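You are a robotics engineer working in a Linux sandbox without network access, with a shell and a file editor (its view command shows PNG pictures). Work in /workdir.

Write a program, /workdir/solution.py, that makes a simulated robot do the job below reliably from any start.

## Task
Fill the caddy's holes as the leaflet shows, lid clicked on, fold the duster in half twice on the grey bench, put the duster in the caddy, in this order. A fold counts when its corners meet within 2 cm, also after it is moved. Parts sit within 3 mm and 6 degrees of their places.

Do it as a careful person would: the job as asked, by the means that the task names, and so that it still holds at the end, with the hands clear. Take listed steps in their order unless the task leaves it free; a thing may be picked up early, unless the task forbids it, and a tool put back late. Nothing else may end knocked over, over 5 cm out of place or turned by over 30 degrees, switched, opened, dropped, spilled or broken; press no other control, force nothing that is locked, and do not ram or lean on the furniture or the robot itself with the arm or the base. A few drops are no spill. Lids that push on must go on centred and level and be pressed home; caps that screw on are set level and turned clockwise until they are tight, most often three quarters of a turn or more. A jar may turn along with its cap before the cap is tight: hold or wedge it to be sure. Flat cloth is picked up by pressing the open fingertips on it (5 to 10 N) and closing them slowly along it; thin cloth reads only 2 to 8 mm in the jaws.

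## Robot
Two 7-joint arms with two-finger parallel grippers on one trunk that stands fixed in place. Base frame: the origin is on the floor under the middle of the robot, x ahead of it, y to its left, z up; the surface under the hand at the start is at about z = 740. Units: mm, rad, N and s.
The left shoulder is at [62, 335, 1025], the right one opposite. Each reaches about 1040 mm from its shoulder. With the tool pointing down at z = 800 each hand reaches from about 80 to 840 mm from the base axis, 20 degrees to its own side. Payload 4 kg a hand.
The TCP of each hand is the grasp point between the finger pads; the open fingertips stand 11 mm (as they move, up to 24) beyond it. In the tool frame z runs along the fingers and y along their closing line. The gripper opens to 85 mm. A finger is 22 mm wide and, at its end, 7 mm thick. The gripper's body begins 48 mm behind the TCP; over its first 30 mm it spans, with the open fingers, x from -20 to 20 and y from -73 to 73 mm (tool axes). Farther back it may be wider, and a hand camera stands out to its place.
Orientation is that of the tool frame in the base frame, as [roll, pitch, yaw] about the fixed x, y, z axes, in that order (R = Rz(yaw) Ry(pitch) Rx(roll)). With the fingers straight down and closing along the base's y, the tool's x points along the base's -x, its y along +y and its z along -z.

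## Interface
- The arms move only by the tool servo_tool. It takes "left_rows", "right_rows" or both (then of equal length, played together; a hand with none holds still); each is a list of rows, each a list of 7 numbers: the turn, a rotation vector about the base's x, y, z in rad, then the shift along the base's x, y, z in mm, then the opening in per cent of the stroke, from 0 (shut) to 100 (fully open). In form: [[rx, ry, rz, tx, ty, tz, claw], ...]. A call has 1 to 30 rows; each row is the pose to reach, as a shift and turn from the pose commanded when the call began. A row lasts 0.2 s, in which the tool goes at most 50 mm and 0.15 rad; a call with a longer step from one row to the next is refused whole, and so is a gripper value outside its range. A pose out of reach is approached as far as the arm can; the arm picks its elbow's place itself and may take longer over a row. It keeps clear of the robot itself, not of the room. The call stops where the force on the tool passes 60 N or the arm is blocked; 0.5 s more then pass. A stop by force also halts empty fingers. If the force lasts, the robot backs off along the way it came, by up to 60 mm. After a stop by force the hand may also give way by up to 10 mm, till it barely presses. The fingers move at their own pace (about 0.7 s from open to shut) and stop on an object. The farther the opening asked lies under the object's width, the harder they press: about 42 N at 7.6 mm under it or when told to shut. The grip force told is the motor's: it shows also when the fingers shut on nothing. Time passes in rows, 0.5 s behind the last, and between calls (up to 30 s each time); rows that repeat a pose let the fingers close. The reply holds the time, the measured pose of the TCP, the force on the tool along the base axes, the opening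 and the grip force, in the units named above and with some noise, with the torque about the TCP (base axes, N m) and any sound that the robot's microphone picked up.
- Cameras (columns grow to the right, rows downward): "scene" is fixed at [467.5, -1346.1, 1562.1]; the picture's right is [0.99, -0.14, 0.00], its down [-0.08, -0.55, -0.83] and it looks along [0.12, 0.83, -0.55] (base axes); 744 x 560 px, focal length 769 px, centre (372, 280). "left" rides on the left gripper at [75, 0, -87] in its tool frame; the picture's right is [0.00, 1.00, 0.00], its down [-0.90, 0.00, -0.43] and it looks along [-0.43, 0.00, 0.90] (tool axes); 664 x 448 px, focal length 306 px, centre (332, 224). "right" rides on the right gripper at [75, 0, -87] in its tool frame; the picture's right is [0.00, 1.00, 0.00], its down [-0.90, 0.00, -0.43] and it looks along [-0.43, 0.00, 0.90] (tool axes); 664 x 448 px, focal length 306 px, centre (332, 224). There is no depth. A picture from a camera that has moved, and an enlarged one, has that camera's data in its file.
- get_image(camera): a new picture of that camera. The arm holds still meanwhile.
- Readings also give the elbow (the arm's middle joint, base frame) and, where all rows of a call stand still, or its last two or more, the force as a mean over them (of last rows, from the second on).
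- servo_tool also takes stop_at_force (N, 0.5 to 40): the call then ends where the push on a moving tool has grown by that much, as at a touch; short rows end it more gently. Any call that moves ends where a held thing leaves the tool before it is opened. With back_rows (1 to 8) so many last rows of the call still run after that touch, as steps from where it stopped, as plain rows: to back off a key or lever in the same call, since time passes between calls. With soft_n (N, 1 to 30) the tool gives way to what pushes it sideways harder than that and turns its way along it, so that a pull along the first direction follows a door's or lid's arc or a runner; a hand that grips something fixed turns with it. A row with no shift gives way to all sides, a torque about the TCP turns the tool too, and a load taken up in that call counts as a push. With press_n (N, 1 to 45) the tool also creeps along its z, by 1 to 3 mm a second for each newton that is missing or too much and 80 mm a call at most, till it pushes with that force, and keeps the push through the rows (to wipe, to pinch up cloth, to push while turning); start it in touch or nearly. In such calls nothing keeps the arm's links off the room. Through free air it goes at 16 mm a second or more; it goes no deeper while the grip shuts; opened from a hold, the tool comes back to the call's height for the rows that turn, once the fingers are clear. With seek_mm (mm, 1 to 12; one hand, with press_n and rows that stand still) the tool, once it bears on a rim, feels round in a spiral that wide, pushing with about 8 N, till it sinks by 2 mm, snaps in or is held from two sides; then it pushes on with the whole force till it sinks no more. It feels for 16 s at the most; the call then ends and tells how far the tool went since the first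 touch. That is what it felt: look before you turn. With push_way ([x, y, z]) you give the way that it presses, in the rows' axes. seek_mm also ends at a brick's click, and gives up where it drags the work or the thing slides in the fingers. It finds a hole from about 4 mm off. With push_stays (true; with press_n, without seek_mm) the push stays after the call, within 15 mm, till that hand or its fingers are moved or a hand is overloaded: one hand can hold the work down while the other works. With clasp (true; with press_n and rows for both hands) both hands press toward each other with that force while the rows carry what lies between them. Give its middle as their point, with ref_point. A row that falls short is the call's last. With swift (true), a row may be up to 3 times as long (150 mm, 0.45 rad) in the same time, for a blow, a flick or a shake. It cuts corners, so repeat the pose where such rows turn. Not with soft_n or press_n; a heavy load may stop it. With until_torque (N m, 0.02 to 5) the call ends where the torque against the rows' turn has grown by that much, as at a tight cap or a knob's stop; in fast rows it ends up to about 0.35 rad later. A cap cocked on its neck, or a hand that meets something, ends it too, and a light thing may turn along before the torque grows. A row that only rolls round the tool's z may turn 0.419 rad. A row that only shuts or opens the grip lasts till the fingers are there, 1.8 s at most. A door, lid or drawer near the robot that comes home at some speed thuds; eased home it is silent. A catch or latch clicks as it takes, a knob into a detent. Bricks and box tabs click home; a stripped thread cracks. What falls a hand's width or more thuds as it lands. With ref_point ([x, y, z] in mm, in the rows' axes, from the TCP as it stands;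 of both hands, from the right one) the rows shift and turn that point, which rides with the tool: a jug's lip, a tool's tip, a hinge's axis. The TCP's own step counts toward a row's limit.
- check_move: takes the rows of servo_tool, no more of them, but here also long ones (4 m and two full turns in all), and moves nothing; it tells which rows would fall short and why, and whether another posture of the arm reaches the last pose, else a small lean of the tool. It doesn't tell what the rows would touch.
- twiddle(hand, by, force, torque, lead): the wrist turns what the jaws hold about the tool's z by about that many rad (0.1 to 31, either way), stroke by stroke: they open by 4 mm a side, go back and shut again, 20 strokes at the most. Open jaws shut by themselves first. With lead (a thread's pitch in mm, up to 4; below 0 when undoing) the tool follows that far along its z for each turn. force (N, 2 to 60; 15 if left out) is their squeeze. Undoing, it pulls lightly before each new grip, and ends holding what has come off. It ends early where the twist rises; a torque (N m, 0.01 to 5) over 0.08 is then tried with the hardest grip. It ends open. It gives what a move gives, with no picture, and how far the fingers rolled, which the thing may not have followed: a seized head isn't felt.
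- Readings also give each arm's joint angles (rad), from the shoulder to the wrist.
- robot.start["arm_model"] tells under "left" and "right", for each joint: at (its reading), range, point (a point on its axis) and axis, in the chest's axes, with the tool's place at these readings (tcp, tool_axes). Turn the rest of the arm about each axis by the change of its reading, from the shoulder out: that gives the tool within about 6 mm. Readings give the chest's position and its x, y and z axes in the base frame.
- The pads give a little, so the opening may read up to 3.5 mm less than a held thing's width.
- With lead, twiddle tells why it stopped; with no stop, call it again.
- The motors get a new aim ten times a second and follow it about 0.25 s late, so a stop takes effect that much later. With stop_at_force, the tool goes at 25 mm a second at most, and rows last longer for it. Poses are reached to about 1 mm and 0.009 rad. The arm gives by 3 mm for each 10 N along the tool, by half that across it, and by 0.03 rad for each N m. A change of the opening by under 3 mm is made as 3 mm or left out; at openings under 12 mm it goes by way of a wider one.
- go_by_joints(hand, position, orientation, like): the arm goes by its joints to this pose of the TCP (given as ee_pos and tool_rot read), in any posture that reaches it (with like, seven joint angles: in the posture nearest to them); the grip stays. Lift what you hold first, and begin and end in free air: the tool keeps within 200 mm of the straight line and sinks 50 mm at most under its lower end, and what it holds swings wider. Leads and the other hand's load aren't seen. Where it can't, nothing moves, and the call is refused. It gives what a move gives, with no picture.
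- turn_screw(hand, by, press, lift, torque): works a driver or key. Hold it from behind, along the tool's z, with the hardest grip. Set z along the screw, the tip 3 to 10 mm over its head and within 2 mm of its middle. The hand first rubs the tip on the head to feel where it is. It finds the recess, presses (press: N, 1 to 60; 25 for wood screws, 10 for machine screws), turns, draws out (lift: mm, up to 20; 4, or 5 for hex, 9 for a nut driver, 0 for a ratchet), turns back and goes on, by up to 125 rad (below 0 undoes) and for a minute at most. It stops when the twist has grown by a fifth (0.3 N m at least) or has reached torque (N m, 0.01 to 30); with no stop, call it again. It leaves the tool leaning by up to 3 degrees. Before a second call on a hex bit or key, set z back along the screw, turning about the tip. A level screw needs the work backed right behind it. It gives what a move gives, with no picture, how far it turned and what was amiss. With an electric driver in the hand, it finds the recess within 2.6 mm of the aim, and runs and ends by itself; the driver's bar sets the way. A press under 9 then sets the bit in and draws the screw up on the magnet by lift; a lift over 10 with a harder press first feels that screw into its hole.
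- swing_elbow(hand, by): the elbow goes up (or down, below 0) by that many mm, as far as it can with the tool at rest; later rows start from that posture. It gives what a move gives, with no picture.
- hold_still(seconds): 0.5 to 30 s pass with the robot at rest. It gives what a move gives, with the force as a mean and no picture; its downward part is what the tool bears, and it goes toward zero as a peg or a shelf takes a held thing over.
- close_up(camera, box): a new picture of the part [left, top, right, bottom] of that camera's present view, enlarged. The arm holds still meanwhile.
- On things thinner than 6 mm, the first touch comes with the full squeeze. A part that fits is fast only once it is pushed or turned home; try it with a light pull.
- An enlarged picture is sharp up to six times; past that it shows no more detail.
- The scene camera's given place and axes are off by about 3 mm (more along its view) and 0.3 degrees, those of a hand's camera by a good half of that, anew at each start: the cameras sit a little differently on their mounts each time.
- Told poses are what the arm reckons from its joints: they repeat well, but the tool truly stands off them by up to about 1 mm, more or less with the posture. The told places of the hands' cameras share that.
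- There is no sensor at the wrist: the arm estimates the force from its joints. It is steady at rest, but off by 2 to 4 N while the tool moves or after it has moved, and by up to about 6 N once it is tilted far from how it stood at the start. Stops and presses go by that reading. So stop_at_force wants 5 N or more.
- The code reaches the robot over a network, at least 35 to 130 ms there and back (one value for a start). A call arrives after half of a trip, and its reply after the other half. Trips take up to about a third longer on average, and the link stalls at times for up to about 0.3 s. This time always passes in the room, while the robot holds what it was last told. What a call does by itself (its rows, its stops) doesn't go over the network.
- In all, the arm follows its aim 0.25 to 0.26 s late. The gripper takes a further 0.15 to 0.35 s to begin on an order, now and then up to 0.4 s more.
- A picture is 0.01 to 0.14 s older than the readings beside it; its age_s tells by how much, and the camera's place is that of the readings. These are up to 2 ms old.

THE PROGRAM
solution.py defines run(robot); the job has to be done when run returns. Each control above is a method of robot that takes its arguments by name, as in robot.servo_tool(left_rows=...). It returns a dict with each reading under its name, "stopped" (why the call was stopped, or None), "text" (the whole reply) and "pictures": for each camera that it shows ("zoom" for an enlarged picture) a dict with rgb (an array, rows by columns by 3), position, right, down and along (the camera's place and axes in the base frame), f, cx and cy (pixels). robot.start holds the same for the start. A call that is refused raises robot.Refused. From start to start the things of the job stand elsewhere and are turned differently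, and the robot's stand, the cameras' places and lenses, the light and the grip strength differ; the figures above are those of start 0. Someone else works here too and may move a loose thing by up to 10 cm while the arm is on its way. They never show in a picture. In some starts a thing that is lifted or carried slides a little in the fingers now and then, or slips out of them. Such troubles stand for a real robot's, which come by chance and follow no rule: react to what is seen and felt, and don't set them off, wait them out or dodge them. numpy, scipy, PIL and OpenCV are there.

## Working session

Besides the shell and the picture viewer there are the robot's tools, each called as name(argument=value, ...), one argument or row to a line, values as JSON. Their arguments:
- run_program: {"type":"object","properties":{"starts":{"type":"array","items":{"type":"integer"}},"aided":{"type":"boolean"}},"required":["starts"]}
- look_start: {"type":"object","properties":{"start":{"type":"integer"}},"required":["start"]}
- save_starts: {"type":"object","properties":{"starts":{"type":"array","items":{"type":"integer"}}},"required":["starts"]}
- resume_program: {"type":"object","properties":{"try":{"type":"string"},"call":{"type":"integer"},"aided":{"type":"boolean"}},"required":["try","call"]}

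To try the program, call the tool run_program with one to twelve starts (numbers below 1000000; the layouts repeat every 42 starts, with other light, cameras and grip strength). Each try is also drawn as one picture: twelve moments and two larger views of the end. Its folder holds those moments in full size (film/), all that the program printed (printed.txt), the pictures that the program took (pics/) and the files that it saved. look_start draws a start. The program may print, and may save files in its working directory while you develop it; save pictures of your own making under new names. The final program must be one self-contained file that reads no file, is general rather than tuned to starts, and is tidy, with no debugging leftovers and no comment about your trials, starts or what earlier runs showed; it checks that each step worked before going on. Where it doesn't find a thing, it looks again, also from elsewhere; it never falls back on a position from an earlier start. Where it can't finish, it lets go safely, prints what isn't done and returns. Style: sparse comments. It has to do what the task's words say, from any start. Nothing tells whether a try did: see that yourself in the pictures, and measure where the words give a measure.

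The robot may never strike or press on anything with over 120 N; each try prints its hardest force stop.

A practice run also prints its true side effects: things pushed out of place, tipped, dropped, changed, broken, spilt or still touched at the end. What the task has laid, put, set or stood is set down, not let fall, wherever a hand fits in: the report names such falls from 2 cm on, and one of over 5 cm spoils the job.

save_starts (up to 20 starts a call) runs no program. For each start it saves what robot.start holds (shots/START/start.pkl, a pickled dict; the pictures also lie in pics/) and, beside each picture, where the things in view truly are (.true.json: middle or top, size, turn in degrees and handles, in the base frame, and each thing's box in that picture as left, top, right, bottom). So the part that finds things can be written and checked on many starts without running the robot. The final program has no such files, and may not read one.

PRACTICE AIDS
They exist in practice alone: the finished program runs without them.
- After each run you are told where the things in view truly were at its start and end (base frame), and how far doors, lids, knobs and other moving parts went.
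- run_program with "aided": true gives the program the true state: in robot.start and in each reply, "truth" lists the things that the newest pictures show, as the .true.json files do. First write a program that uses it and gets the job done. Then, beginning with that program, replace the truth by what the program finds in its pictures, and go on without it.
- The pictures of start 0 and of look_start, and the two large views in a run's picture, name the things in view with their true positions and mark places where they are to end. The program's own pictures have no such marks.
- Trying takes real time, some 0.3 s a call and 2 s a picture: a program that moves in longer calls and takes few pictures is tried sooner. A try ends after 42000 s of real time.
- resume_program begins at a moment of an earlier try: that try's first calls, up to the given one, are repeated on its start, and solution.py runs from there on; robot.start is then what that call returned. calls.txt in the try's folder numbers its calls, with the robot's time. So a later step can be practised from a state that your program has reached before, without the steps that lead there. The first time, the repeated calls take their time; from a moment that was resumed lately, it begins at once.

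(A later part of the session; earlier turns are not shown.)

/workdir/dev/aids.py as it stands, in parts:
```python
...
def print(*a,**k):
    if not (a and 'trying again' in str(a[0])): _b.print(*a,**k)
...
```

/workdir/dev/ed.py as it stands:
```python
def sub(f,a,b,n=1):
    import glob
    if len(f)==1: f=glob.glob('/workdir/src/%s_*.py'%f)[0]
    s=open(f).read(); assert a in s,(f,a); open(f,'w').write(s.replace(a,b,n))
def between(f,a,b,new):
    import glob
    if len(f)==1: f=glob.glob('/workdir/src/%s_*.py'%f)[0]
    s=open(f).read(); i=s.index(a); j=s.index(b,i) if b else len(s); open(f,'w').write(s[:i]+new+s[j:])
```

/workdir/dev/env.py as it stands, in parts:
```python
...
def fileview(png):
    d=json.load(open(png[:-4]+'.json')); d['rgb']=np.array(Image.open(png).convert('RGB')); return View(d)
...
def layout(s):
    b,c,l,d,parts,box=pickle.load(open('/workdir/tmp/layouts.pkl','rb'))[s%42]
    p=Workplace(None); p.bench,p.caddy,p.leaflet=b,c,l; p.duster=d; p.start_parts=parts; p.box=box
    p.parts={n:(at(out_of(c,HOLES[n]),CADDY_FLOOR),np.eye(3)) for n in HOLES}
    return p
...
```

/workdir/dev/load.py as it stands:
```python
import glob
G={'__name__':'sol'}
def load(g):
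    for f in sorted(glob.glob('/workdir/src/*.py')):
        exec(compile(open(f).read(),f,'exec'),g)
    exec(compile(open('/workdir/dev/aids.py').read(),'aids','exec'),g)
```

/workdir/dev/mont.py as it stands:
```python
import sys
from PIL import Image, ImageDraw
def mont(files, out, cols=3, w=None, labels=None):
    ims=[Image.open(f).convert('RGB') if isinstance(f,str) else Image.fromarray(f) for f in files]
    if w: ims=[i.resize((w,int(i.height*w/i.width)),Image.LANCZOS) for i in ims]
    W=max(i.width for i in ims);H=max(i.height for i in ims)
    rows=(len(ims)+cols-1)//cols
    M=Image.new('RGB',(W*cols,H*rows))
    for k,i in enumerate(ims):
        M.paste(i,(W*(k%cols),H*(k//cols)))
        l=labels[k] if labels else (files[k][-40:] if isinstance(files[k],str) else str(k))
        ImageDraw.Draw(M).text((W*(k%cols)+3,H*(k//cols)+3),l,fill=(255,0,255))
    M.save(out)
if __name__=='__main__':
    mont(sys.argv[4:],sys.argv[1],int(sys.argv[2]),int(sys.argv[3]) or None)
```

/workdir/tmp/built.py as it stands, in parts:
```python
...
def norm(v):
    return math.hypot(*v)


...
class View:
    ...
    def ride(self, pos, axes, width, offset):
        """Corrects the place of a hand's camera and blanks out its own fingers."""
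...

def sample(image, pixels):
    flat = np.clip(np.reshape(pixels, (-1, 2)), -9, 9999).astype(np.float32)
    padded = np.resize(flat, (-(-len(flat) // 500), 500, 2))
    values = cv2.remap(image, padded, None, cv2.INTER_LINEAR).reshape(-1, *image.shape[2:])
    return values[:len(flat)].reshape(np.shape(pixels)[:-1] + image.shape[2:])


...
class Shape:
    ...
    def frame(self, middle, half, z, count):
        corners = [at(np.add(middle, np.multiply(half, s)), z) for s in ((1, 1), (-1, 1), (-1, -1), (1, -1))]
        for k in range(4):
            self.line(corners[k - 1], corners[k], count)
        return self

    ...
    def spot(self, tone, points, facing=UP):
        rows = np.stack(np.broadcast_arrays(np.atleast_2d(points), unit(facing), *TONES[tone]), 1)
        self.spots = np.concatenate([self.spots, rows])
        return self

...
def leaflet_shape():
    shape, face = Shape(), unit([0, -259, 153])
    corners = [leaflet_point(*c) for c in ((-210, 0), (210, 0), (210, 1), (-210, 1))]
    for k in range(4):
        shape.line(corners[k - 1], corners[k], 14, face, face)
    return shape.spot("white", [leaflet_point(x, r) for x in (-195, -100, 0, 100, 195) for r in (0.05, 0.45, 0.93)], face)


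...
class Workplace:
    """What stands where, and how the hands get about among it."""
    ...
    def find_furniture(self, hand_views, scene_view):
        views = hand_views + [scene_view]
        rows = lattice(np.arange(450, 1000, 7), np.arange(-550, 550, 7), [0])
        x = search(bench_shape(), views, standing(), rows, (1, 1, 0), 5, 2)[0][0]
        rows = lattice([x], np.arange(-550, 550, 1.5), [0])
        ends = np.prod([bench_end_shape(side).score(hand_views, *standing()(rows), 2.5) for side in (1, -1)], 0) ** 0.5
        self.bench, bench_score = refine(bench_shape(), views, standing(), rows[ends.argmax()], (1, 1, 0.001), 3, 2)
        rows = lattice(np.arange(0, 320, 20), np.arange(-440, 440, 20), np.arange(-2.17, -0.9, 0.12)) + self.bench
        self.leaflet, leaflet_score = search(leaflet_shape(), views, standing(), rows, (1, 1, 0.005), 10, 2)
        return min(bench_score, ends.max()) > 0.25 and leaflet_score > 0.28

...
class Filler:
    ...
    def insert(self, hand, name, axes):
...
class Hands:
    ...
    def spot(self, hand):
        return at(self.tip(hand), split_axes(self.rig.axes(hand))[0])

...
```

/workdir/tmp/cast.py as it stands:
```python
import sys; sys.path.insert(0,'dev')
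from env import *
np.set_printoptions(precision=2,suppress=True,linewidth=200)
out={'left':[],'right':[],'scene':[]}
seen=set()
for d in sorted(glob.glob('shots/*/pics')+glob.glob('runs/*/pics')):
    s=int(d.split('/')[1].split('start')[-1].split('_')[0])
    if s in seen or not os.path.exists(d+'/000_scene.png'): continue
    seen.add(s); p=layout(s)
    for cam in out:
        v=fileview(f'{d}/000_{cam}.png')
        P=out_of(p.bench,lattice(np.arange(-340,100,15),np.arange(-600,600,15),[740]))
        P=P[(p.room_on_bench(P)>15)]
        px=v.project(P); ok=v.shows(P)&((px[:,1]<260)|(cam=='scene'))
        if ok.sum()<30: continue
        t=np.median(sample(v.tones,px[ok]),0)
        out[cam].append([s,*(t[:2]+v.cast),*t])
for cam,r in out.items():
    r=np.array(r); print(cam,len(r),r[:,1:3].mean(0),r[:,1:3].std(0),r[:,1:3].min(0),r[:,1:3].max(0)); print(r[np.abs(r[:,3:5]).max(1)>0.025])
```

```bash
cd /workdir && grep -n "" runs/097_start236/notes.txt | sed -n '45,140p' | cut -c1-170; cat src/a_motion.py | sed -n 1,135p
```

```text
45:[79 t151] seated? lid (786.0, 0)
46:[80 t151] sight lid [ 579.5 -607.9   -0. ] 0.67 [ 0.35 -1.45  0.  ]
47:[80 t151] plan stick [inf 0.5] right True
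48:[82 t156] sight stick [413.7  65.8   0. ] 0.60 [ 1.07 -1.82  0.  ]
49:[86 t162] grip stick 26.00 35.80 [ 0.57  0.47 -0.07]
50:[89 t170] slide stick 0.00 0.04 0.46 TRUE(tool) [ 1.3 -0.1 -0.9] tilt 1 pitch 0.0
51:[90 t170] block stick [ 1.41 -0.61 -0.35 -0.19] 0.74 [0.74]
52:[94 t176] entry stick [-0.42 -0.07 -5.6 ] [-0.7  1.4  0.7]
53:[95 t177] home stick [-0.42  0.03 -0.3 ] [0.1 0.5 0.5]
54:[97 t181] seated? stick (774.0, 0)
55:[98 t181] sight stick [ 645.3 -611.    -0. ] 0.55 [-0.48 -0.21  0.  ]
56:[98 t181] plan bar [inf 1.7] right True
57:[100 t186] sight bar [524.4 192.5  -0.2] 0.70 [ 0.4  -0.18 -0.01]
58:[104 t193] grip bar 23.90 35.20 [-0.3  -0.4   0.08]
59:[107 t200] slide bar 31.00 0.00 0.67 TRUE(tool) [-3.6  0.4 27.6] tilt 1 pitch 0.2
60:[109 t202] block bar [ 3.8   4.41 -5.45  1.27] 0.15 [0.2]
61:[109 t202] TROUBLE the caddy is not where it was
62:[112 t210] slide bar 2.00 0.00 0.65 TRUE(tool) [ 1.7 -0.8  1.4] tilt 2 pitch 0.2
63:[116 t216] sight bar [524.8 193.1  -0.2] 0.68 [0.35 0.63 0.01]
64:[118 t221] caddy [ 666.4 -551.    -0. ] 0.63
65:[118 t221] plan bar [inf 1.7] right True
66:[120 t226] sight bar [524.6 192.9  -0.2] 0.67 [-0.11 -0.25 -0.01]
67:[123 t232] grip bar 23.90 35.60 [-0.21 -0.1   0.33]
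68:[125 t236]   >> stopped in row 14 (right hand): the held thing left the tool; the commanded pose is now the measured one
69:[125 t236] TROUBLE the load left the fingers
70:[128 t241] caddy [ 666.2 -550.8   -0. ] 0.63
71:[132 t248] spot bar False [565.3 -40.7  -0.2] 0.59
72:[132 t248] spot bar True [561.7  -9.4   1.6] 0.33
73:[132 t248] plan bar [inf 1.5] right True
74:[134 t253] sight bar [564.8 -40.5  -0.2] 0.64 [-0.53  0.25 -0.  ]
75:[138 t260] grip bar 23.90 36.20 [0.38 0.61 0.53]
76:[141 t266] slide bar 0.00 0.00 0.67 TRUE(tool) [ 0.6  0.3 -0.5] tilt 1 pitch 0.4
77:[142 t266] block bar [ 0.28  0.    0.18 -1.17] 0.71 [0.73]
78:[146 t273] entry bar [-1.09  0.1  -6.6 ] [ 0.4  1.2 -1.6]
79:[147 t274] home bar [-0.29 -0.    0.3 ] [ 0.3  0.7 -2. ]
80:[149 t278] seated? bar (777.0, 0)
81:[150 t278] sight bar [ 705.3 -665.7   -0. ] 0.58 [-0.32 -0.49 -0.01]
82:[150 t278] plan brush [inf 2.5] right True
83:[152 t282] sight brush [ 628.  -213.1    0. ] 0.40 [-1.12 -0.16  0.  ]
84:[156 t290] grip brush 20.80 37.10 [ 0.34 -0.24  0.31]
85:[158 t295]   >> stopped in row 16 (right hand): the held thing left the tool; the commanded pose is now the measured one
86:[158 t295] TROUBLE the load left the fingers
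87:[161 t298] caddy [ 666.4 -550.4   -0. ] 0.58
88:[165 t302] spot brush False [ 637.7 -625.9    0. ] 0.24
89:[165 t302] spot brush True [ 706.7 -570.1    6. ] 0.53
90:[165 t302] plan brush [inf inf inf inf inf inf inf inf inf inf inf inf inf inf inf inf inf inf inf inf inf inf inf inf] left False
91:[165 t302] TROUBLE no hand can take the brush to its place
92:[169 t308] spot brush False [ 649.1 -627.     0. ] 0.19
93:[169 t308] spot brush True [ 587.6 -658.8    1.6] 0.32
94:[173 t314] spot brush False [629.3 104.    0. ] 0.12
95:[173 t314] spot brush True [749.4  92.2   4.7] 0.15
96:[177 t320] spot brush False [595.3 261.8   0. ] 0.18
97:[177 t320] spot brush True [589.1 223.7   1.1] 0.27
98:[181 t326] spot brush False [ 710.8 -613.5    0. ] 0.22
99:[181 t326] spot brush True [ 623.3 -632.2    3.4] 0.20
100:[185 t335] spot brush False [650.5 107.2   0. ] 0.09
101:[185 t335] spot brush True [ 621.1 -397.6    6.3] 0.19
102:[189 t341] spot brush False [654.3 197.8   0. ] 0.09
103:[189 t341] spot brush True [829.7  97.    1.9] 0.30
104:[193 t348] spot brush False [ 710.6 -657.     0. ] 0.20
105:[193 t348] spot brush True [ 624.7 -629.3    3.1] 0.35
106:[193 t348] plan brush [inf inf inf inf inf inf inf inf inf inf inf inf inf inf inf inf inf inf inf inf inf inf inf inf] left False
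107:[193 t348] TROUBLE no hand can take the brush to its place
108:[197 t354] spot brush False [ 625.3 -653.     0. ] 0.23
109:[197 t354] spot brush True [ 590.1 -653.6    1.5] 0.46
110:[197 t354] plan brush [inf inf inf inf inf inf inf inf inf inf inf inf inf inf inf inf inf inf inf inf inf inf inf inf] left False
111:[197 t354] TROUBLE no hand can take the brush to its place
112:[201 t360] spot brush False [ 625.4 -652.8    0. ] 0.22
113:[201 t360] spot brush True [ 589.3 -653.2    1.6] 0.41
114:[206 t371] spot brush False [750.4  78.9   0. ] 0.13
115:[206 t371] spot brush True [745.1  91.6   4.8] 0.21
116:[210 t378] spot brush False [594.9 260.8   0. ] 0.21
117:[210 t378] spot brush True [588.5 223.8   1.1] 0.29
118:[214 t385] spot brush False [ 710.5 -613.3    0. ] 0.23
119:[214 t385] spot brush True [ 617.5 -632.4    3.4] 0.22
120:[218 t393] spot brush False [ 696.2 -369.2    0. ] 0.05
121:[218 t393] spot brush True [ 619.9 -397.7    6.3] 0.16
122:[222 t401] spot brush False [654.  197.7   0. ] 0.09
123:[222 t401] spot brush True [855.  104.6   2. ] 0.26
124:[226 t408] spot brush False [ 708.7 -652.3    0. ] 0.20
125:[226 t408] spot brush True [ 628.  -659.8    5.9] 0.28
126:[230 t414] spot brush False [ 625.2 -653.4    0. ] 0.24
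127:[230 t414] spot brush True [ 589.7 -653.6    1.5] 0.43
128:[235 t424] spot brush False [625.4 103.2   0. ] 0.12
129:[235 t424] spot brush True [745.   91.9   4.8] 0.20
130:[239 t432] spot brush False [594.4 260.2   0. ] 0.21
131:[239 t432] spot brush True [589.2 223.5   1.1] 0.28
132:[243 t438] spot brush False [ 690.8 -619.     0. ] 0.18
133:[243 t438] spot brush True [ 616.6 -633.5    3.5] 0.21
134:[247 t447] spot brush False [633.1 105.8   0. ] 0.05
135:[247 t447] spot brush True [ 620.7 -393.3    6. ] 0.11
136:[251 t453] spot brush False [654.3 197.7   0. ] 0.08
137:[251 t453] spot brush True [815.5  92.4   1.9] 0.31
138:[256 t464] spot brush False [ 557.9 -637.9    0. ] 0.24
139:[256 t464] spot brush True [ 734.6 -662.6    3.2] 0.26
import collections
import contextlib
import copy
import itertools
import math

import cv2
import numpy as np
from scipy import ndimage, optimize
from scipy.spatial.transform import Rotation

HANDS = ("left", "right")
OTHER = {"left": "right", "right": "left"}
SIDE = {"left": 1.0, "right": -1.0}
SHOULDER = {"left": np.array([60.0, 330.0, 1025.0]), "right": np.array([60.0, -330.0, 1025.0])}
UPPER_ARM, FOREARM, WRIST_TO_TCP = 421.0, 314.5, 309.5
WRIST_REACH = 712.0
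MAST_ROOM = 95.0
STROKE = 85.0
CAMERA_AT = np.array([75.0, 0.0, -87.3])
CAMERA_AXES = np.array([[0.0, 1.0, 0.0], [-0.9022, 0.0, -0.4313], [-0.4313, 0.0, 0.9022]]).T
BENCH_Z = 740.0
UP = np.array([0.0, 0.0, 1.0])


class Failed(Exception):
    """A step that did not work."""


def unit(v):
    v = np.asarray(v, float)
    return v / max(norm(v), 1e-9)


def norm(v):
    return math.hypot(*v)


def wrap(a, period=2 * math.pi):
    return (a + period / 2) % period - period / 2


def at(xy, z):
    return np.array([xy[0], xy[1], z], float)


def way(angle):
    return np.array([math.cos(angle), math.sin(angle)])


def bearing(v):
    return math.atan2(v[1], v[0])


def across(v):
    return np.array([-v[1], v[0]])


def turn(vector):
    return Rotation.from_rotvec(vector).as_matrix()


def tool_axes(heading, pitch=0.0):
    """Fingers down with the camera towards heading; pitch swings the fingertips that way."""
    c, s, cp, sp = math.cos(heading), math.sin(heading), math.cos(pitch), math.sin(pitch)
    return np.array([[c * cp, s, c * sp], [s * cp, -c, s * sp], [sp, 0.0, -cp]])


def leaning(heading, lean):
    """Like tool_axes, with the fingertips swung along the level vector lean by its length."""
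    return turn([lean[1], -lean[0], 0.0]) @ tool_axes(heading)


def split_axes(axes):
    """The heading and the lean of a tool orientation."""
    z = axes[:, 2]
    lean = unit(z[:2]) * math.atan2(norm(z[:2]), -z[2])
    return math.atan2(axes[1, 0] + axes[0, 1], axes[0, 0] - axes[1, 1]), lean


def wrist_of(hand, pos, axes):
    return np.asarray(pos) - WRIST_TO_TCP * axes[:, 2] - SHOULDER[hand]


def wrist_roll(hand, pos, axes, joints=None):
    """How far the camera is turned from pointing away from the shoulder."""
    spin, bend, roll = (plain_posture(hand, pos, axes) if joints is None else joints)[4:]
    rough = -SIDE[hand] * (roll + spin * max(math.cos(bend), 0))
    return rough + wrap(split_axes(axes)[0] - bearing(wrist_of(hand, pos, axes)) - rough)


def hinge(index, angle):
    """The turn of one joint: even joints roll about the link, odd ones bend it."""
    c, s = math.cos(angle), math.sin(angle)
    return np.array([[c, 0, s], [0, 1, 0], [-s, 0, c]] if index % 2 else [[c, -s, 0], [s, c, 0], [0, 0, 1]])


def senses(hand):
    return np.array([-SIDE[hand], 1, SIDE[hand], 1, SIDE[hand], 1, SIDE[hand]])


def chain(hand, joints):
    """The places and axes of an arm's joints, and the pose of its tool."""
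    frame, point, points, axes = np.eye(3), SHOULDER[hand], [], []
    for index, (sense, length) in enumerate(zip(senses(hand), (0, 0, UPPER_ARM, 0, FOREARM, 0, WRIST_TO_TCP))):
        points.append(point)
        axes.append(sense * frame[:, 2 - index % 2])
        frame = frame @ hinge(index, sense * joints[index])
        point = point + length * frame[:, 2]
    return np.array(points), np.array(axes), point, frame * [-1, -1, 1]


def rehearse(hand, joints, poses):
    """The postures that an arm takes on its way through these closely spaced poses."""
    postures = []
    for pos, axes in poses:
        for _ in range(2):
            points, hinges, tcp, tool = chain(hand, joints)
            jacobian = np.r_[np.cross(hinges, tcp - points).T / 1000, hinges.T]
            error = np.r_[(pos - tcp) / 1000, np.cross(tool.T, axes.T).sum(0) / 2]
            joints = joints + jacobian.T @ np.linalg.solve(jacobian @ jacobian.T + 1e-4 * np.eye(6), error)
        postures.append(joints)
    return postures


def ball_joint(frame):
    """The roll, bend and roll that make up a turn."""
    return bearing(frame[:, 2]), math.acos(max(-1, min(1, frame[2, 2]))), math.atan2(frame[2, 1], -frame[2, 0])


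def plain_posture(hand, pos, axes, swivel=0.0):
    """The joint angles for a pose with the elbow straight up, or swung outward by swivel."""
    wrist = wrist_of(hand, pos, axes)
    span, rise = norm(wrist), math.atan2(wrist[2], norm(wrist[:2]))
    lift, dip = (math.acos(max(-1, min(1, (a * a + span * span - b * b) / (2 * a * span))))
```

```bash
cd /workdir && sed -n 135,320p src/a_motion.py; cat dev/aids.py; cat tmp/stub_fill.py tmp/head.py
```

```text
    lift, dip = (math.acos(max(-1, min(1, (a * a + span * span - b * b) / (2 * a * span))))
                 for a, b in ((UPPER_ARM, FOREARM), (FOREARM, UPPER_ARM)))
    shoulder = bearing(wrist), math.pi / 2 - rise - lift, 0
    upper = hinge(0, shoulder[0]) @ hinge(1, shoulder[1])
    if swivel:
        upper = turn(-SIDE[hand] * swivel * unit(wrist)) @ upper
        shoulder = ball_joint(upper)
    return senses(hand) * [*shoulder, lift + dip, *ball_joint((upper @ hinge(1, lift + dip)).T @ axes * [-1, -1, 1])]


def backhand_posture(hand, pos, axes, swivel):
    """Like plain_posture, with the wrist bent the other way."""
    return wrap(plain_posture(hand, pos, axes, swivel) * [1, 1, 1, 1, 1, -1, 1] + [0, 0, 0, 0, math.pi, 0, math.pi])


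def joint_strain(joints):
    """Zero for an easy posture, one or more near the end of a joint's range or with a joint stretched straight."""
    swing, _, twist, elbow, spin, bend, roll = joints
    return max(0.0, 1 + max((0.51 - elbow) / 0.53, (elbow - 2.46) / 0.14, (0.2 - bend) / 0.25, (bend - 1.96) / 0.2,
                            (abs(roll) - 2.6) / 0.7, (max(abs(spin), abs(twist), abs(swing) + 0.6) - 2.5) / 0.8))


def strain(hand, pos, axes):
    wrist, joints = wrist_of(hand, pos, axes), plain_posture(hand, pos, axes)
    return max(joint_strain(joints), 1 + (norm(wrist) - WRIST_REACH) / 70, 1 + (170 - norm(wrist[:2])) / 60,
               1 + (0.06 - joints[1]) / 0.15, 1 + (MAST_ROOM - norm((wrist + SHOULDER[hand])[:2])) / 60)


def fingertip(width):
    """How far the fingertips stand beyond the TCP at this opening."""
    return math.sqrt(57.15 ** 2 - (width / 2 - 4.9) ** 2) - 32.4


def eased(count):
    t = np.arange(1, count + 1) / count
    return 0.5 * t + 0.25 * (1 - np.cos(math.pi * t))


class Rig:
    """The robot's arms and cameras, in absolute poses and millimetres of opening."""

    def __init__(self, robot):
        self.robot = robot
        self.state = dict(robot.start)
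        self.claw = {hand: STROKE for hand in HANDS}
        self.mount = {hand: np.zeros(3) for hand in HANDS}
        self.cast = {}
        self.lens = {}
        self.sounds = ""

    def call(self, name, **arguments):
        try:
            reply = getattr(self.robot, name)(**arguments)
        except self.robot.Refused as refusal:
            raise Failed(f"the robot refused {name}") from refusal
        self.state.update(reply)
        self.sounds += str(reply.get("heard", ""))
        return reply

    def pos(self, hand):
        return np.array(self.state[hand + "_ee_pos"], float)

    def axes(self, hand):
        return Rotation.from_euler("xyz", self.state[hand + "_tool_rot"]).as_matrix()

    def width(self, hand):
        return self.state[hand + "_width"]

    def force(self, hand):
        return np.array(self.state[hand + "_ft_force"], float)

    def joints(self, hand):
        return np.array(self.state[hand + "_joint angles"], float)

    def roll(self, hand):
        return wrist_roll(hand, self.pos(hand), self.axes(hand), self.joints(hand))

    def play(self, tracks, **options):
        """Runs lists of (position, axes, opening), one for each hand, at five a second."""
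        count = len(next(iter(tracks.values())))
        origin = {hand: (self.pos(hand), self.axes(hand)) for hand in tracks}
        for first in range(0, count, 30):
            rows = {}
            for hand, track in tracks.items():
                pos, axes = origin[hand]
                part = track[first:first + 30]
                rows[hand + "_rows"] = [
                    [*map(float, Rotation.from_matrix(r @ axes.T).as_rotvec()), *map(float, p - pos),
                     float(np.clip(100 * w / STROKE, 0, 100))] for p, r, w in part]
                origin[hand] = part[-1][:2]
                self.claw[hand] = part[-1][2]
            reply = self.call("servo_tool", **rows, **options)
            if reply["stopped"]:
                break
        return reply

    def leg(self, hand, start, goal, roll):
        """The straight way between two poses that keeps the wrist in range, and its length in rows."""
        heading, lean = split_axes(start[1])
        goal_heading, goal_lean = split_axes(goal[1])
        swing = wrap(bearing(wrist_of(hand, *goal)) - bearing(wrist_of(hand, *start)))
        rough = wrist_roll(hand, *goal) - roll + swing
        spin = wrap(goal_heading - heading)
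        if abs(spin) > 0.15 and self.joints(hand)[5] > -0.3:
            spin = rough + wrap(spin - rough)

        def pose(t):
            return start[0] + t * (goal[0] - start[0]), leaning(heading + t * spin, lean + t * (goal_lean - lean))
        return pose, norm(goal[0] - start[0]), abs(spin) + norm(goal_lean - lean)

    def legs(self, hand, goals):
        start, roll = (self.pos(hand), self.axes(hand)), self.roll(hand)
        for pos, axes in goals:
            goal = start[0] if pos is None else np.asarray(pos, float), start[1] if axes is None else axes
            yield self.leg(hand, start, goal, roll)
            start, roll = goal, wrist_roll(hand, *goal) if axes is not None else roll

    def poses_along(self, hand, goals):
        return [pose(t) for pose, length, angle in self.legs(hand, goals)
                for t in np.linspace(0, 1, 2 + int(length / 20 + angle / 0.2))]

    def follow(self, routes, claws=None, speed=185.0, **options):
        """Takes the hands together through their lists of (position, axes); None keeps what a hand has."""
        tracks = {hand: [] for hand in routes}
        claws = {**self.claw, **{hand: w for hand, w in (claws or {}).items() if w is not None}}
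        for legs in zip(*(self.legs(hand, goals) for hand, goals in routes.items())):
            count = max(math.ceil(max(length / (0.2 * speed), angle / 0.112, 1)) for _, length, angle in legs)
            for hand, (pose, _, _) in zip(routes, legs):
                tracks[hand] += [(*pose(t), claws[hand]) for t in eased(count)]
        return self.play(tracks, **options)

    def reach(self, routes, claws=None, speed=185.0):
        """Like follow, where the hands have to arrive."""
        self.follow(routes, claws, speed)
        if not all(self.is_at(hand, *poses[-1], 12) for hand, poses in routes.items()):
            raise Failed("the hands did not reach their places")

    def move(self, hand, pos=None, axes=None, claw=None, **options):
        return self.follow({hand: [(pos, axes)]}, {hand: claw}, **options)

    def shift(self, hand, by, **options):
        return self.move(hand, self.pos(hand) + by, **options)

    def jaws(self, openings, rows=1, **options):
        """Takes the jaws of each hand to an opening, evenly over so many rows."""
        tracks = {hand: [(self.pos(hand), self.axes(hand), w)
                         for w in np.linspace(self.claw[hand], goal, rows + 1)[1:]]
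                  for hand, goal in openings.items()}
        return self.play({hand: track + track[-1:] * 2 for hand, track in tracks.items()}, **options)

    def look(self, camera, box=None):
        if box is None:
            picture = self.call("get_image", camera=camera)["pictures"][camera]
        else:
            picture = self.call("close_up", camera=camera, box=[int(b) for b in box])["pictures"]["zoom"]
        return self.view_of(camera, picture)

    def peer(self, hand, point, radius):
        """An enlarged picture from a hand of what lies round a point."""
        local = CAMERA_AXES.T @ (self.axes(hand).T @ (point - self.pos(hand)) - CAMERA_AT)
        lens = self.lens[hand]
        half = np.minimum(lens.size / lens.size[1] * max(radius * lens.f / local[2], 40), lens.size / 2)
        middle = np.clip(lens.f * local[:2] / local[2] + lens.centre, half, lens.size - half)
        return self.look(hand, [*(middle - half), *(middle + half)])

    def unwind(self, hand, pos, axes, posture=None):
        """Goes to a pose by the joints, into a posture or else with the elbow up."""
        posture = plain_posture(hand, pos, axes) if posture is None else posture
        self.call("go_by_joints", hand=hand, position=[float(p) for p in pos], like=posture.tolist(),
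                  orientation=[float(a) for a in Rotation.from_matrix(axes).as_euler("xyz")])

    def is_at(self, hand, pos, axes, within=6.0):
        return norm(self.pos(hand) - pos) < within and Rotation.from_matrix(self.axes(hand) @ axes.T).magnitude() < 0.05

    def view_of(self, camera, picture):
        view = View(picture, self.cast.get(camera))
        if camera in HANDS:
            view.ride(self.pos(camera), self.axes(camera), self.width(camera), self.mount[camera])
            self.lens.setdefault(camera, view)
        return view
import time as _time, pickle as _pickle
np.set_printoptions(precision=1,suppress=True,linewidth=200)
def truth(rig,name):
    for t in rig.state.get('truth') or []:
        if t['name']==name: return t
def corners(rig):
    t=truth(rig,'duster')
    return None if t is None else np.array(t['own_corners'])
def zoom_scene(rig,p,r=250):
    v=View(rig.robot.start['pictures']['scene']) if 'scene' in rig.robot.start['pictures'] else View(_pickle.load(open('/workdir/shots/%d/start.pkl'%(startno()%42),'rb'))['pictures']['scene'])
    rig._sv=v
    c=v.project(p); s=r*v.f/norm(p-v.origin)
    return rig.look('scene',[max(0,c[0]-s*1.33),max(0,c[1]-s),min(744,c[0]+s*1.33),min(560,c[1]+s)])
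def show(rig,tag):
    t=truth(rig,'duster')
    print(tag,'t=%.0f'%rig.state['clock'],'real %.0f'%(_time.time()-_T0),'w',rig.width('left'),rig.width('right'),None if t is None else (np.array(t['own_corners']).astype(int).tolist(),t['lies_open'],{k:v for k,v in t.items() if k not in('name','centre','corners','own_corners','lies_open','box')}),rig.state['stopped'] or '')
_T0=_time.time()
_RIG=[None]
def note(*a):
    r=_RIG[0]
    s=' '.join(('%.2f'%x if isinstance(x,float) else np.array2string(x,precision=2 if abs(x).max()<20 else 1) if isinstance(x,np.ndarray) and x.size else str(x)) for x in a).replace('\n','')
    if r is None: print(s); return
    with open('notes.txt','a') as f: f.write('[%d t%.0f] %s\n'%(getattr(r,'_n',0),r.state.get('clock',0),s))
_STD=('clock','left_','right_','chest','left joints','right joints','taken')
_call0=Rig.call
def _call(self,name,**a):
    _RIG[0]=self; self._n=getattr(self,'_n',0)+1; t0=_time.time()
    try: r=_call0(self,name,**a)
    except Exception as e:
        note('REFUSED',name,str(e.__cause__)[:300]); raise
    extra=' | '.join(l for l in r['text'].split('\n') if not l.startswith(_STD) and 'times; it has' not in l and not (l.startswith('hardest press') and l==getattr(self,'_hp',None)))
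    for l in r['text'].split('\n'):
        if l.startswith('hardest press'): self._hp=l
    hs=[h for h in HANDS if h+'_rows' in a or a.get('hand')==h]
    with open('trace.txt','a') as f:
        f.write('%d t%.1f (%.0fs) %s %s '%(self._n,self.state['clock'],_time.time()-_T0,name,{k:(len(v) if k.endswith('_rows') and isinstance(v,list) else v) for k,v in a.items()}))
        for h in hs:
            hd,ln=split_axes(self.axes(h)); f.write('%s %s hd%.0f lean%s w%.1f F%s J%s '%(h[0],self.pos(h),math.degrees(hd),np.round(np.degrees(ln)),self.width(h),self.force(h),np.array(self.state[h+'_joint angles'])))
        t=truth(self,'duster')
        if t and hs: f.write(' C%s'%np.array(t['own_corners']).astype(int).tolist())
        f.write(' '+extra+'\n')
    if extra and 'changed by as much as was asked' not in extra and not (extra.startswith('stops so far') and '|' not in extra): note('  >>',extra[:260])
    if 'camera' in a:
        c=a['camera']
        with open('views.pkl','ab') as f: _pickle.dump((self._n,c,(self.pos(c),self.axes(c),self.width(c),self.mount[c]) if c in HANDS else None,self.cast.get(c),{k:v for k,v in self.state.items() if k not in('pictures','text','arm_model')}),f)
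    return r
Rig.call=_call
def checkpoint(place,tag,extra=None):
    r=place.rig
    _pickle.dump(dict(n=r._n,extra=extra,sig=np.r_[r.pos('left'),r.pos('right'),r.state['clock']],lens={h:__import__('types').SimpleNamespace(size=v.size,f=v.f,centre=v.centre) for h,v in r.lens.items()},claw=r.claw,mount=r.mount,cast=r.cast,place={k:v for k,v in place.__dict__.items() if k!='rig'}),open('cp_%s.pkl'%tag,'wb'))
    note('CHECKPOINT',tag)
TN={'can':'blue polish can','lid':'can lid','stick':'white lime stick','bar':'red rouge bar','brush':'dabbing brush'}
def true_hold(rig,hand,name,origin,axes):
    t=truth(rig,TN[name])
    if not t: return ''
    d=np.array(t['centre'])-origin-SIZES[name][1]/2*axes[:,2]
    return 'TRUE(tool) %s tilt %s pitch %.1f'%(rig.axes(hand).T@d,t['tilt'],rig.axes(hand)[2,0])
def restore(robot):
    import glob
    for f in sorted(glob.glob('/workdir/runs/*/cp_*.pkl'))[::-1]:
        d=_pickle.load(open(f,'rb'))
        if 'sig' in d and abs(np.array(d['sig'])-np.r_[robot.start['left_ee_pos'],robot.start['right_ee_pos'],robot.start['clock']]).max()<2.5:
            r=Rig(robot); r.claw,r.mount,r.cast,r.lens,r._n=d['claw'],d['mount'],d['cast'],d['lens'],d['n']
            p=Workplace(r); p.__dict__.update(d['place']); p.extra=d.get('extra'); _RIG[0]=r; note('restored',f); return p
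def cnote(c,tag):
    t=truth(c.rig,'duster'); k=np.array(t['own_corners'])
    note(tag,k.astype(int).tolist(),'sides',[int(norm(k[i]-k[i-1])) for i in range(4)],'open',t['lies_open'],'top',t['top_z'],'w',c.rig.width('left'),c.rig.width('right'))
def startno():
    import os,re
    return int(re.search(r'start(\d+)',os.getcwd()).group(1))

def tipinfo(rig,t):
    k=corners(rig); d=np.linalg.norm(k[:,:2]-t[:2],axis=1); j=int(d.argmin())
    return (j,int(d[j]))
def expno():
    n=int(open('/workdir/tmp/exp').read()); open('/workdir/tmp/exp','w').write(str(n+1)); return n
def true_gap(rig,folds):
    k=corners(rig); D=np.linalg.norm(k[:,None]-k,axis=2)
    return float(D.max() if folds==2 else min(max(D[0,1],D[2,3]),max(D[0,3],D[1,2])))
class Enough(Exception): pass
def dev_neat(d,outline,frame,size):
    rig=d.rig; d.count=getattr(d,'count',0)+1; tray=d.place.ground(frame)!=BENCH_Z
    checkpoint(d.place,'f%d_%d'%(d.folds+tray,d.count),{k:v for k,v in d.__dict__.items() if k in('middle','folds','open_way')})
    g=true_gap(rig,d.folds) if d.folds else 0
    note('NEAT',d.folds+tray,size,float(outline.area/size.prod()),True,'gap',g)
    print('%d:%s'%(d.folds+tray,'%d'%g if d.folds else '%.2f'%(outline.area/CLOTH**2)),end=' ')
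    if d.folds+tray<3 and (_time.time()-_T0>DEV_LIMIT+600*(d.folds>0 and g<20) ): raise Enough()
def dev_gap(d,corner,z,est):
    note('SEEN',d.folds,corner,z,est,true_gap(d.rig,d.folds)); print('(%.0f)'%est,end=' ')
def dev_filled(place):
    print('filled',end=' | '); checkpoint(place,'filled')
DEV_LIMIT=2700
import builtins as _b
def print(*a,**k):
    if not (a and 'trying again' in str(a[0])): _b.print(*a,**k)
def dev_held(h):
    for hd in HANDS:
        if h.rig.claw[hd]<3: h.rig.peer(hd,h.tip(hd),50)
    cnote(h,'HELD %s %s'%(h.tip('left'),h.tip('right')))
def dev_trouble(d,t):
    note('TROUBLE',t); d.troubles=getattr(d,'troubles',[])+[str(t)]
    if len(d.troubles)>7 and len(set(d.troubles[-8:]))==1: raise Enough()
def tz(rig,name):
    t=truth(rig,TN[name]); return t and (t['centre'][2],t.get('tilt'))
def dev_passes(d,o,chosen=None):
    T=o.tips(); d.kinds={'C':list(d.corner_pairs(o,T)),'H':d.hem_pairs(o,T)}
    if chosen is not None and chosen.spots:
        k=[k for k,v in d.kinds.items() if any(np.allclose(p.start,chosen.start) for p in v)][0]; print(k,end=' ')
        note('KINDS',k,*['%s %.1f'%(k,min([p.cost for p in v],default=99)) for k,v in d.kinds.items()])
def dev_say(t): print(t,end=' '); note('SAY',t)
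def dev_glance(d,o,hand):
    d.rig.peer(hand,at(o.middle,CLOTH_Z),230)
    cnote(d,'LOOK 0 area %.2f GLANCE'%(o.area/CLOTH**2)); print('%.2f'%(o.area/CLOTH**2),end=' ')
import os; os.environ['OPENBLAS_NUM_THREADS']='1'
import sys; sys.path.insert(0,'/workdir/dev')
import load; load.load(globals())
def run(robot):
    place=Workplace(Rig(robot)); place.extra=None
    place.find_parts(place.survey())
    f=Filler(place); f.fill()
    for h in HANDS: place.park(h)
    checkpoint(place,'filled'); print(len(f.fitted))
import os; os.environ['OPENBLAS_NUM_THREADS']='1'
import sys; sys.path.insert(0,'/workdir/dev')
import load; load.load(globals())
def run(robot):
    place=restore(robot); d=Duster(place); d.__dict__.update(place.extra); h,rig,b=d.hands,d.rig,d.brink
    rig._sv=View(__import__('pickle').load(open('/workdir/shots/%d/start.pkl'%(startno()%42),'rb'))['pictures']['scene'])
    def P(tag): print(tag,rig.width('left'),rig.width('right'),str(corners(rig).astype(int).tolist()).replace(' ',''))
    def Z(p,r=110): zoom_scene(rig,p,r)
    def rel(hand): k=(corners(rig)-h.tip(hand))@rig.axes(hand); return str(k[np.linalg.norm(k,axis=1)<70].round().astype(int).tolist()).replace(' ','')
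    e=expno()
```

```bash
cd /workdir && cat dev/ed.py && python3 - <<'E'
import sys; sys.path.insert(0,'dev')
from ed import *
between('b','        grey = np.all(np.abs(some[..., :2]','        usual = np.median(some[chosen], 0)','''        lit = some[..., 2] > 4.2
        on_bench = lit & np.all((ground > low) & (ground < high), -1)
        likely = commonest_tone(some[on_bench if on_bench.sum() >= 100 else lit]) if cast is None else cast
        grey = lit & np.all(np.abs(some[..., :2] - likely) < 0.06, -1)
        chosen = grey & on_bench
        if chosen.sum() < 100:
            chosen = grey if grey.sum() >= 100 else np.ones_like(grey)
''')
E
sed -n 14,36p src/b_vision.py
```

```text
def sub(f,a,b,n=1):
    import glob
    if len(f)==1: f=glob.glob('/workdir/src/%s_*.py'%f)[0]
    s=open(f).read(); assert a in s,(f,a); open(f,'w').write(s.replace(a,b,n))
def between(f,a,b,new):
    import glob
    if len(f)==1: f=glob.glob('/workdir/src/%s_*.py'%f)[0]
    s=open(f).read(); i=s.index(a); j=s.index(b,i) if b else len(s); open(f,'w').write(s[:i]+new+s[j:])
        self.balance(cast)

    def balance(self, cast, bench=None):
        red, green, blue = cv2.split(cv2.GaussianBlur(self.log, (0, 0), 0.8))
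        tones = np.dstack([red - green, blue - green, green])
        low, high = bench or ((400, -600), (800, 500))
        pixels = np.dstack(np.meshgrid(np.arange(0, self.size[0], 6), np.arange(0, self.size[1], 6)))
        ground = self.on_level(pixels, BENCH_Z)[..., :2]
        some = tones[::6, ::6]
        lit = some[..., 2] > 4.2
        on_bench = lit & np.all((ground > low) & (ground < high), -1)
        likely = commonest_tone(some[on_bench if on_bench.sum() >= 100 else lit]) if cast is None else cast
        grey = lit & np.all(np.abs(some[..., :2] - likely) < 0.06, -1)
        chosen = grey & on_bench
        if chosen.sum() < 100:
            chosen = grey if grey.sum() >= 100 else np.ones_like(grey)
        usual = np.median(some[chosen], 0)
        self.cast = usual[:2] if cast is None else cast
        self.tones = tones - np.float32([*self.cast, usual[2]])

    def ride(self, pos, axes, width, offset):
        """Corrects the place of a hand's camera and blanks out its own fingers."""
        self.origin = self.origin + axes @ offset
```

```bash
cd /workdir && python3 - <<'E'
import sys; sys.path.insert(0,'dev')
from ed import *
sub('b','''        lit = some[..., 2] > 4.2
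        on_bench = lit & np.all((ground > low) & (ground < high), -1)
        likely = commonest_tone(some[on_bench if on_bench.sum() >= 100 else lit]) if cast is None else cast
        grey = lit & np.all(np.abs(some[..., :2] - likely) < 0.06, -1)
        chosen = grey & on_bench
        if chosen.sum() < 100:
            chosen = grey if grey.sum() >= 100 else np.ones_like(grey)
        usual = np.median(some[chosen], 0)
''','''        on_bench = np.all((ground > low) & (ground < high), -1)

        def greys(tone, within):
            grey = np.all(np.abs(some[..., :2] - tone) < within, -1) & (some[..., 2] > 4.2)
            return next(some[chosen] for chosen in (grey & on_bench, grey, np.ones_like(grey)) if chosen.sum() >= 100)

        usual = np.median(greys(bench_tone(greys(0, 0.3)) if cast is None else cast, 0.06), 0)
''')
sub('b','''def sample(image, pixels):''','''def bench_tone(tones):
    """The colour of the bench among these tones: of all large things it is the bluest."""
    order = np.argsort(tones[:, 1] - tones[:, 0])
    return np.median(tones[order[int(0.6 * len(order)):int(0.9 * len(order))], :2], 0)


def sample(image, pixels):''')
sub('b','''    "pale":''','''    "paper": ((-0.04, -0.09, 0.2), (0.06, 0.03, 1.5)),
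    "pale":''')
sub('b','shape.spot("white", [leaflet_point','shape.spot("paper", [leaflet_point')
sub('c','leaflet_score > 0.28','leaflet_score > 0.24')
E
python3 tmp/cast.py; cat > tmp/furn.py <<'E'
import sys; sys.path.insert(0,'dev')
from env import *
import re
np.set_printoptions(precision=2,suppress=True,linewidth=200)
seen=set()
for d in sorted(glob.glob('runs/*/pics'))[::-1]:
    run=d.split('/')[1]; s=int(run.split('start')[-1].split('_')[0])
    fs=[d+'/'+n+'.png' for n in ('000_left','000_right','003_left','004_right','005_scene')]
    if s in seen or not all(map(os.path.exists,fs)): continue
    seen.add(s)
    vs=[fileview(f) for f in fs]
    for v in vs[:4]:
        axes=v.frame@CAMERA_AXES.T; v.ride(v.origin-axes@CAMERA_AT,axes,85,np.zeros(3))
    p=Workplace(None); print(run,end=' '); p.find_furniture(vs[:4],vs[4]); print('      ',p.leaflet-layout(s).leaflet) if norm((p.leaflet-layout(s).leaflet)[:2])>15 else 0
E
time python3 tmp/furn.py
```

```text
left 81 [-0.01  0.01] [0.03 0.03] [-0.08 -0.04] [0.05 0.08]
[]
right 81 [-0.02  0.02] [0.03 0.03] [-0.08 -0.04] [0.04 0.1 ]
[]
scene 81 [-0.02  0.01] [0.03 0.03] [-0.16 -0.07] [0.07 0.13]
[]
097_start249 furniture [576.4 -79.7  -0. ] 0.59 0.62 [ 775.2 -101.1   -1.7] 0.74
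097_start246 furniture [677.8 319.9  -0. ] 0.50 0.37 [914.6 236.2  -1.5] 0.61
097_start243 furniture [824.7 -32.7  -0. ] 0.53 0.51 [1010.1   33.2   -1.5] 0.68
097_start241 furniture [627.6 -28.8   0. ] 0.46 0.47 [838.6 -39.5  -1.6] 0.42
097_start236 furniture [ 725.6 -137.9   -0. ] 0.48 0.59 [859.7 -82.1  -1.3] 0.65
097_start234 furniture [725.9  20.3  -0. ] 0.54 0.61 [891.8  55.8  -1.6] 0.59
097_start231 furniture [ 675.6 -176.2    0. ] 0.41 0.67 [ 874.5 -238.8   -1.7] 0.65
097_start230 furniture [ 727.9 -131.9    0. ] 0.42 0.63 [919.4 -71.8  -1.6] 0.75
097_start228 furniture [572.  -76.8   0. ] 0.54 0.64 [786.1 -63.5  -1.5] 0.58
097_start219 furniture [573.9 -29.5   0. ] 0.51 0.57 [ 815.8 -113.7   -1.6] 0.62
097_start213 furniture [575.3 -79.8   0. ] 0.49 0.62 [801.2   0.8  -1.6] 0.75
097_start211 furniture [ 580.3 -129.8    0. ] 0.48 0.62 [ 794.8 -216.3   -1.6] 0.57
096_start36 furniture [677.1 323.9  -0. ] 0.50 0.42 [906.7 240.2  -1.5] 0.71
096_start34 furniture [ 671.9 -128.4   -0. ] 0.45 0.57 [801.5 -60.   -1.4] 0.64
096_start33 furniture [823.6 -30.9   0. ] 0.55 0.55 [1015.8   27.4   -1.5] 0.63
096_start32 furniture [628.9 -29.5  -0. ] 0.53 0.63 [ 846.2 -138.3   -1.5] 0.71
096_start31 furniture [624.5 -28.9   0. ] 0.46 0.60 [831.8 -43.5  -1.6] 0.63
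096_start3 furniture [573.7 -79.3   0. ] 0.48 0.66 [798.6   2.8  -1.6] 0.60
096_start26 furniture [ 727.2 -130.8   -0. ] 0.54 0.54 [858.8 -73.8  -1.3] 0.70
096_start25 furniture [ 775.2 -182.    -0. ] 0.49 0.56 [ 986.6 -114.7   -1.7] 0.73
096_start105 furniture [ 678.  -181.8   -0. ] 0.44 0.62 [ 886.6 -237.5   -1.7] 0.69
       [10.61 14.19  0.01]
096_start104 furniture [ 725.5 -131.4    0. ] 0.42 0.57 [918.3 -73.   -1.6] 0.34
096_start101 furniture [675.6 -29.    0. ] 0.45 0.52 [869.3 -35.7  -1.4] 0.61
096_start100 furniture [ 674.2 -132.2   -0. ] 0.41 0.58 [850.3 -63.2  -1.5] 0.69
       [-16.08  -6.08   0.02]
086_start113 furniture [ 624.8 -176.8   -0. ] 0.51 0.61 [ 812.9 -180.6   -1.6] 0.69
086_start112 furniture [ 726.7 -131.8    0. ] 0.47 0.61 [893.1  -4.5  -1.6] 0.55
086_start111 furniture [675.2 -80.   -0. ] 0.51 0.58 [805.6  26.4  -1.5] 0.68
086_start108 furniture [726.   15.8  -0. ] 0.47 0.57 [888.3  55.2  -1.6] 0.73
086_start107 furniture [ 678.8 -136.5   -0. ] 0.51 0.62 [884.2 -75.1  -1.5] 0.58
       [ 12.2  -10.3   -0.03]
086_start106 furniture [725.2  68.8  -0. ] 0.50 0.50 [860.2 182.9  -1.7] 0.49
086_start103 furniture [ 626.1 -131.2   -0. ] 0.53 0.70 [822.3 -44.9  -1.7] 0.66
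086_start102 furniture [575.1 -78.9  -0. ] 0.55 0.54 [784.7 -64.3  -1.5] 0.65
084_start60 furniture [578.4 -78.4  -0. ] 0.57 0.68 [790.5 -66.6  -1.5] 0.61
084_start45 furniture [573.7 -78.4  -0. ] 0.46 0.65 [800.8  -0.3  -1.6] 0.48
084_start43 furniture [ 582.3 -131.5   -0. ] 0.49 0.59 [ 799.4 -214.9   -1.5] 0.50
084_start38 furniture [676.8 -31.7   0. ] 0.53 0.58 [908.8 -88.6  -1.6] 0.65
084_start37 furniture [675.2 -76.9  -0. ] 0.53 0.60 [845.6  29.2  -1.4] 0.66
084_start35 furniture [ 776.7 -134.1   -0. ] 0.54 0.53 [869.5 -53.3  -1.7] 0.60
083_start93 furniture [570.1 -30.2  -0. ] 0.57 0.66 [ 813.7 -118.5   -1.6] 0.55
083_start92 furniture [773.6 -80.1  -0. ] 0.52 0.60 [ 932.  -199.2   -1.7] 0.70
083_start91 furniture [625.2 -32.1  -0. ] 0.47 0.63 [ 837.5 -159.9   -1.4] 0.62
083_start90 furniture [ 677.8 -130.5    0. ] 0.55 0.62 [ 884.5 -224.1   -1.8] 0.65
       [ -8.33 -17.66  -0.02]
083_start89 furniture [ 675.4 -179.    -0. ] 0.57 0.64 [ 918.1 -119.2   -1.6] 0.63
083_start88 furniture [ 726.3 -179.8   -0. ] 0.51 0.71 [ 851.9 -117.7   -1.6] 0.55
083_start87 furniture [576.2 -77.    0. ] 0.35 0.53 [800.4  -1.4  -1.6] 0.62
083_start86 furniture [824.5 -29.3   0. ] 0.49 0.52 [ 940.2 -149.8   -1.5] 0.56
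083_start85 furniture [ 576.4 -133.2   -0. ] 0.52 0.61 [ 790.3 -216.9   -1.6] 0.62
083_start84 furniture [ 775.7 -127.8   -0. ] 0.56 0.56 [ 968.4 -207.8   -1.4] 0.69
       [ 3.69 15.53  0.  ]
real	1m13.915s
user	1m13.912s
sys	0m0.359s
```

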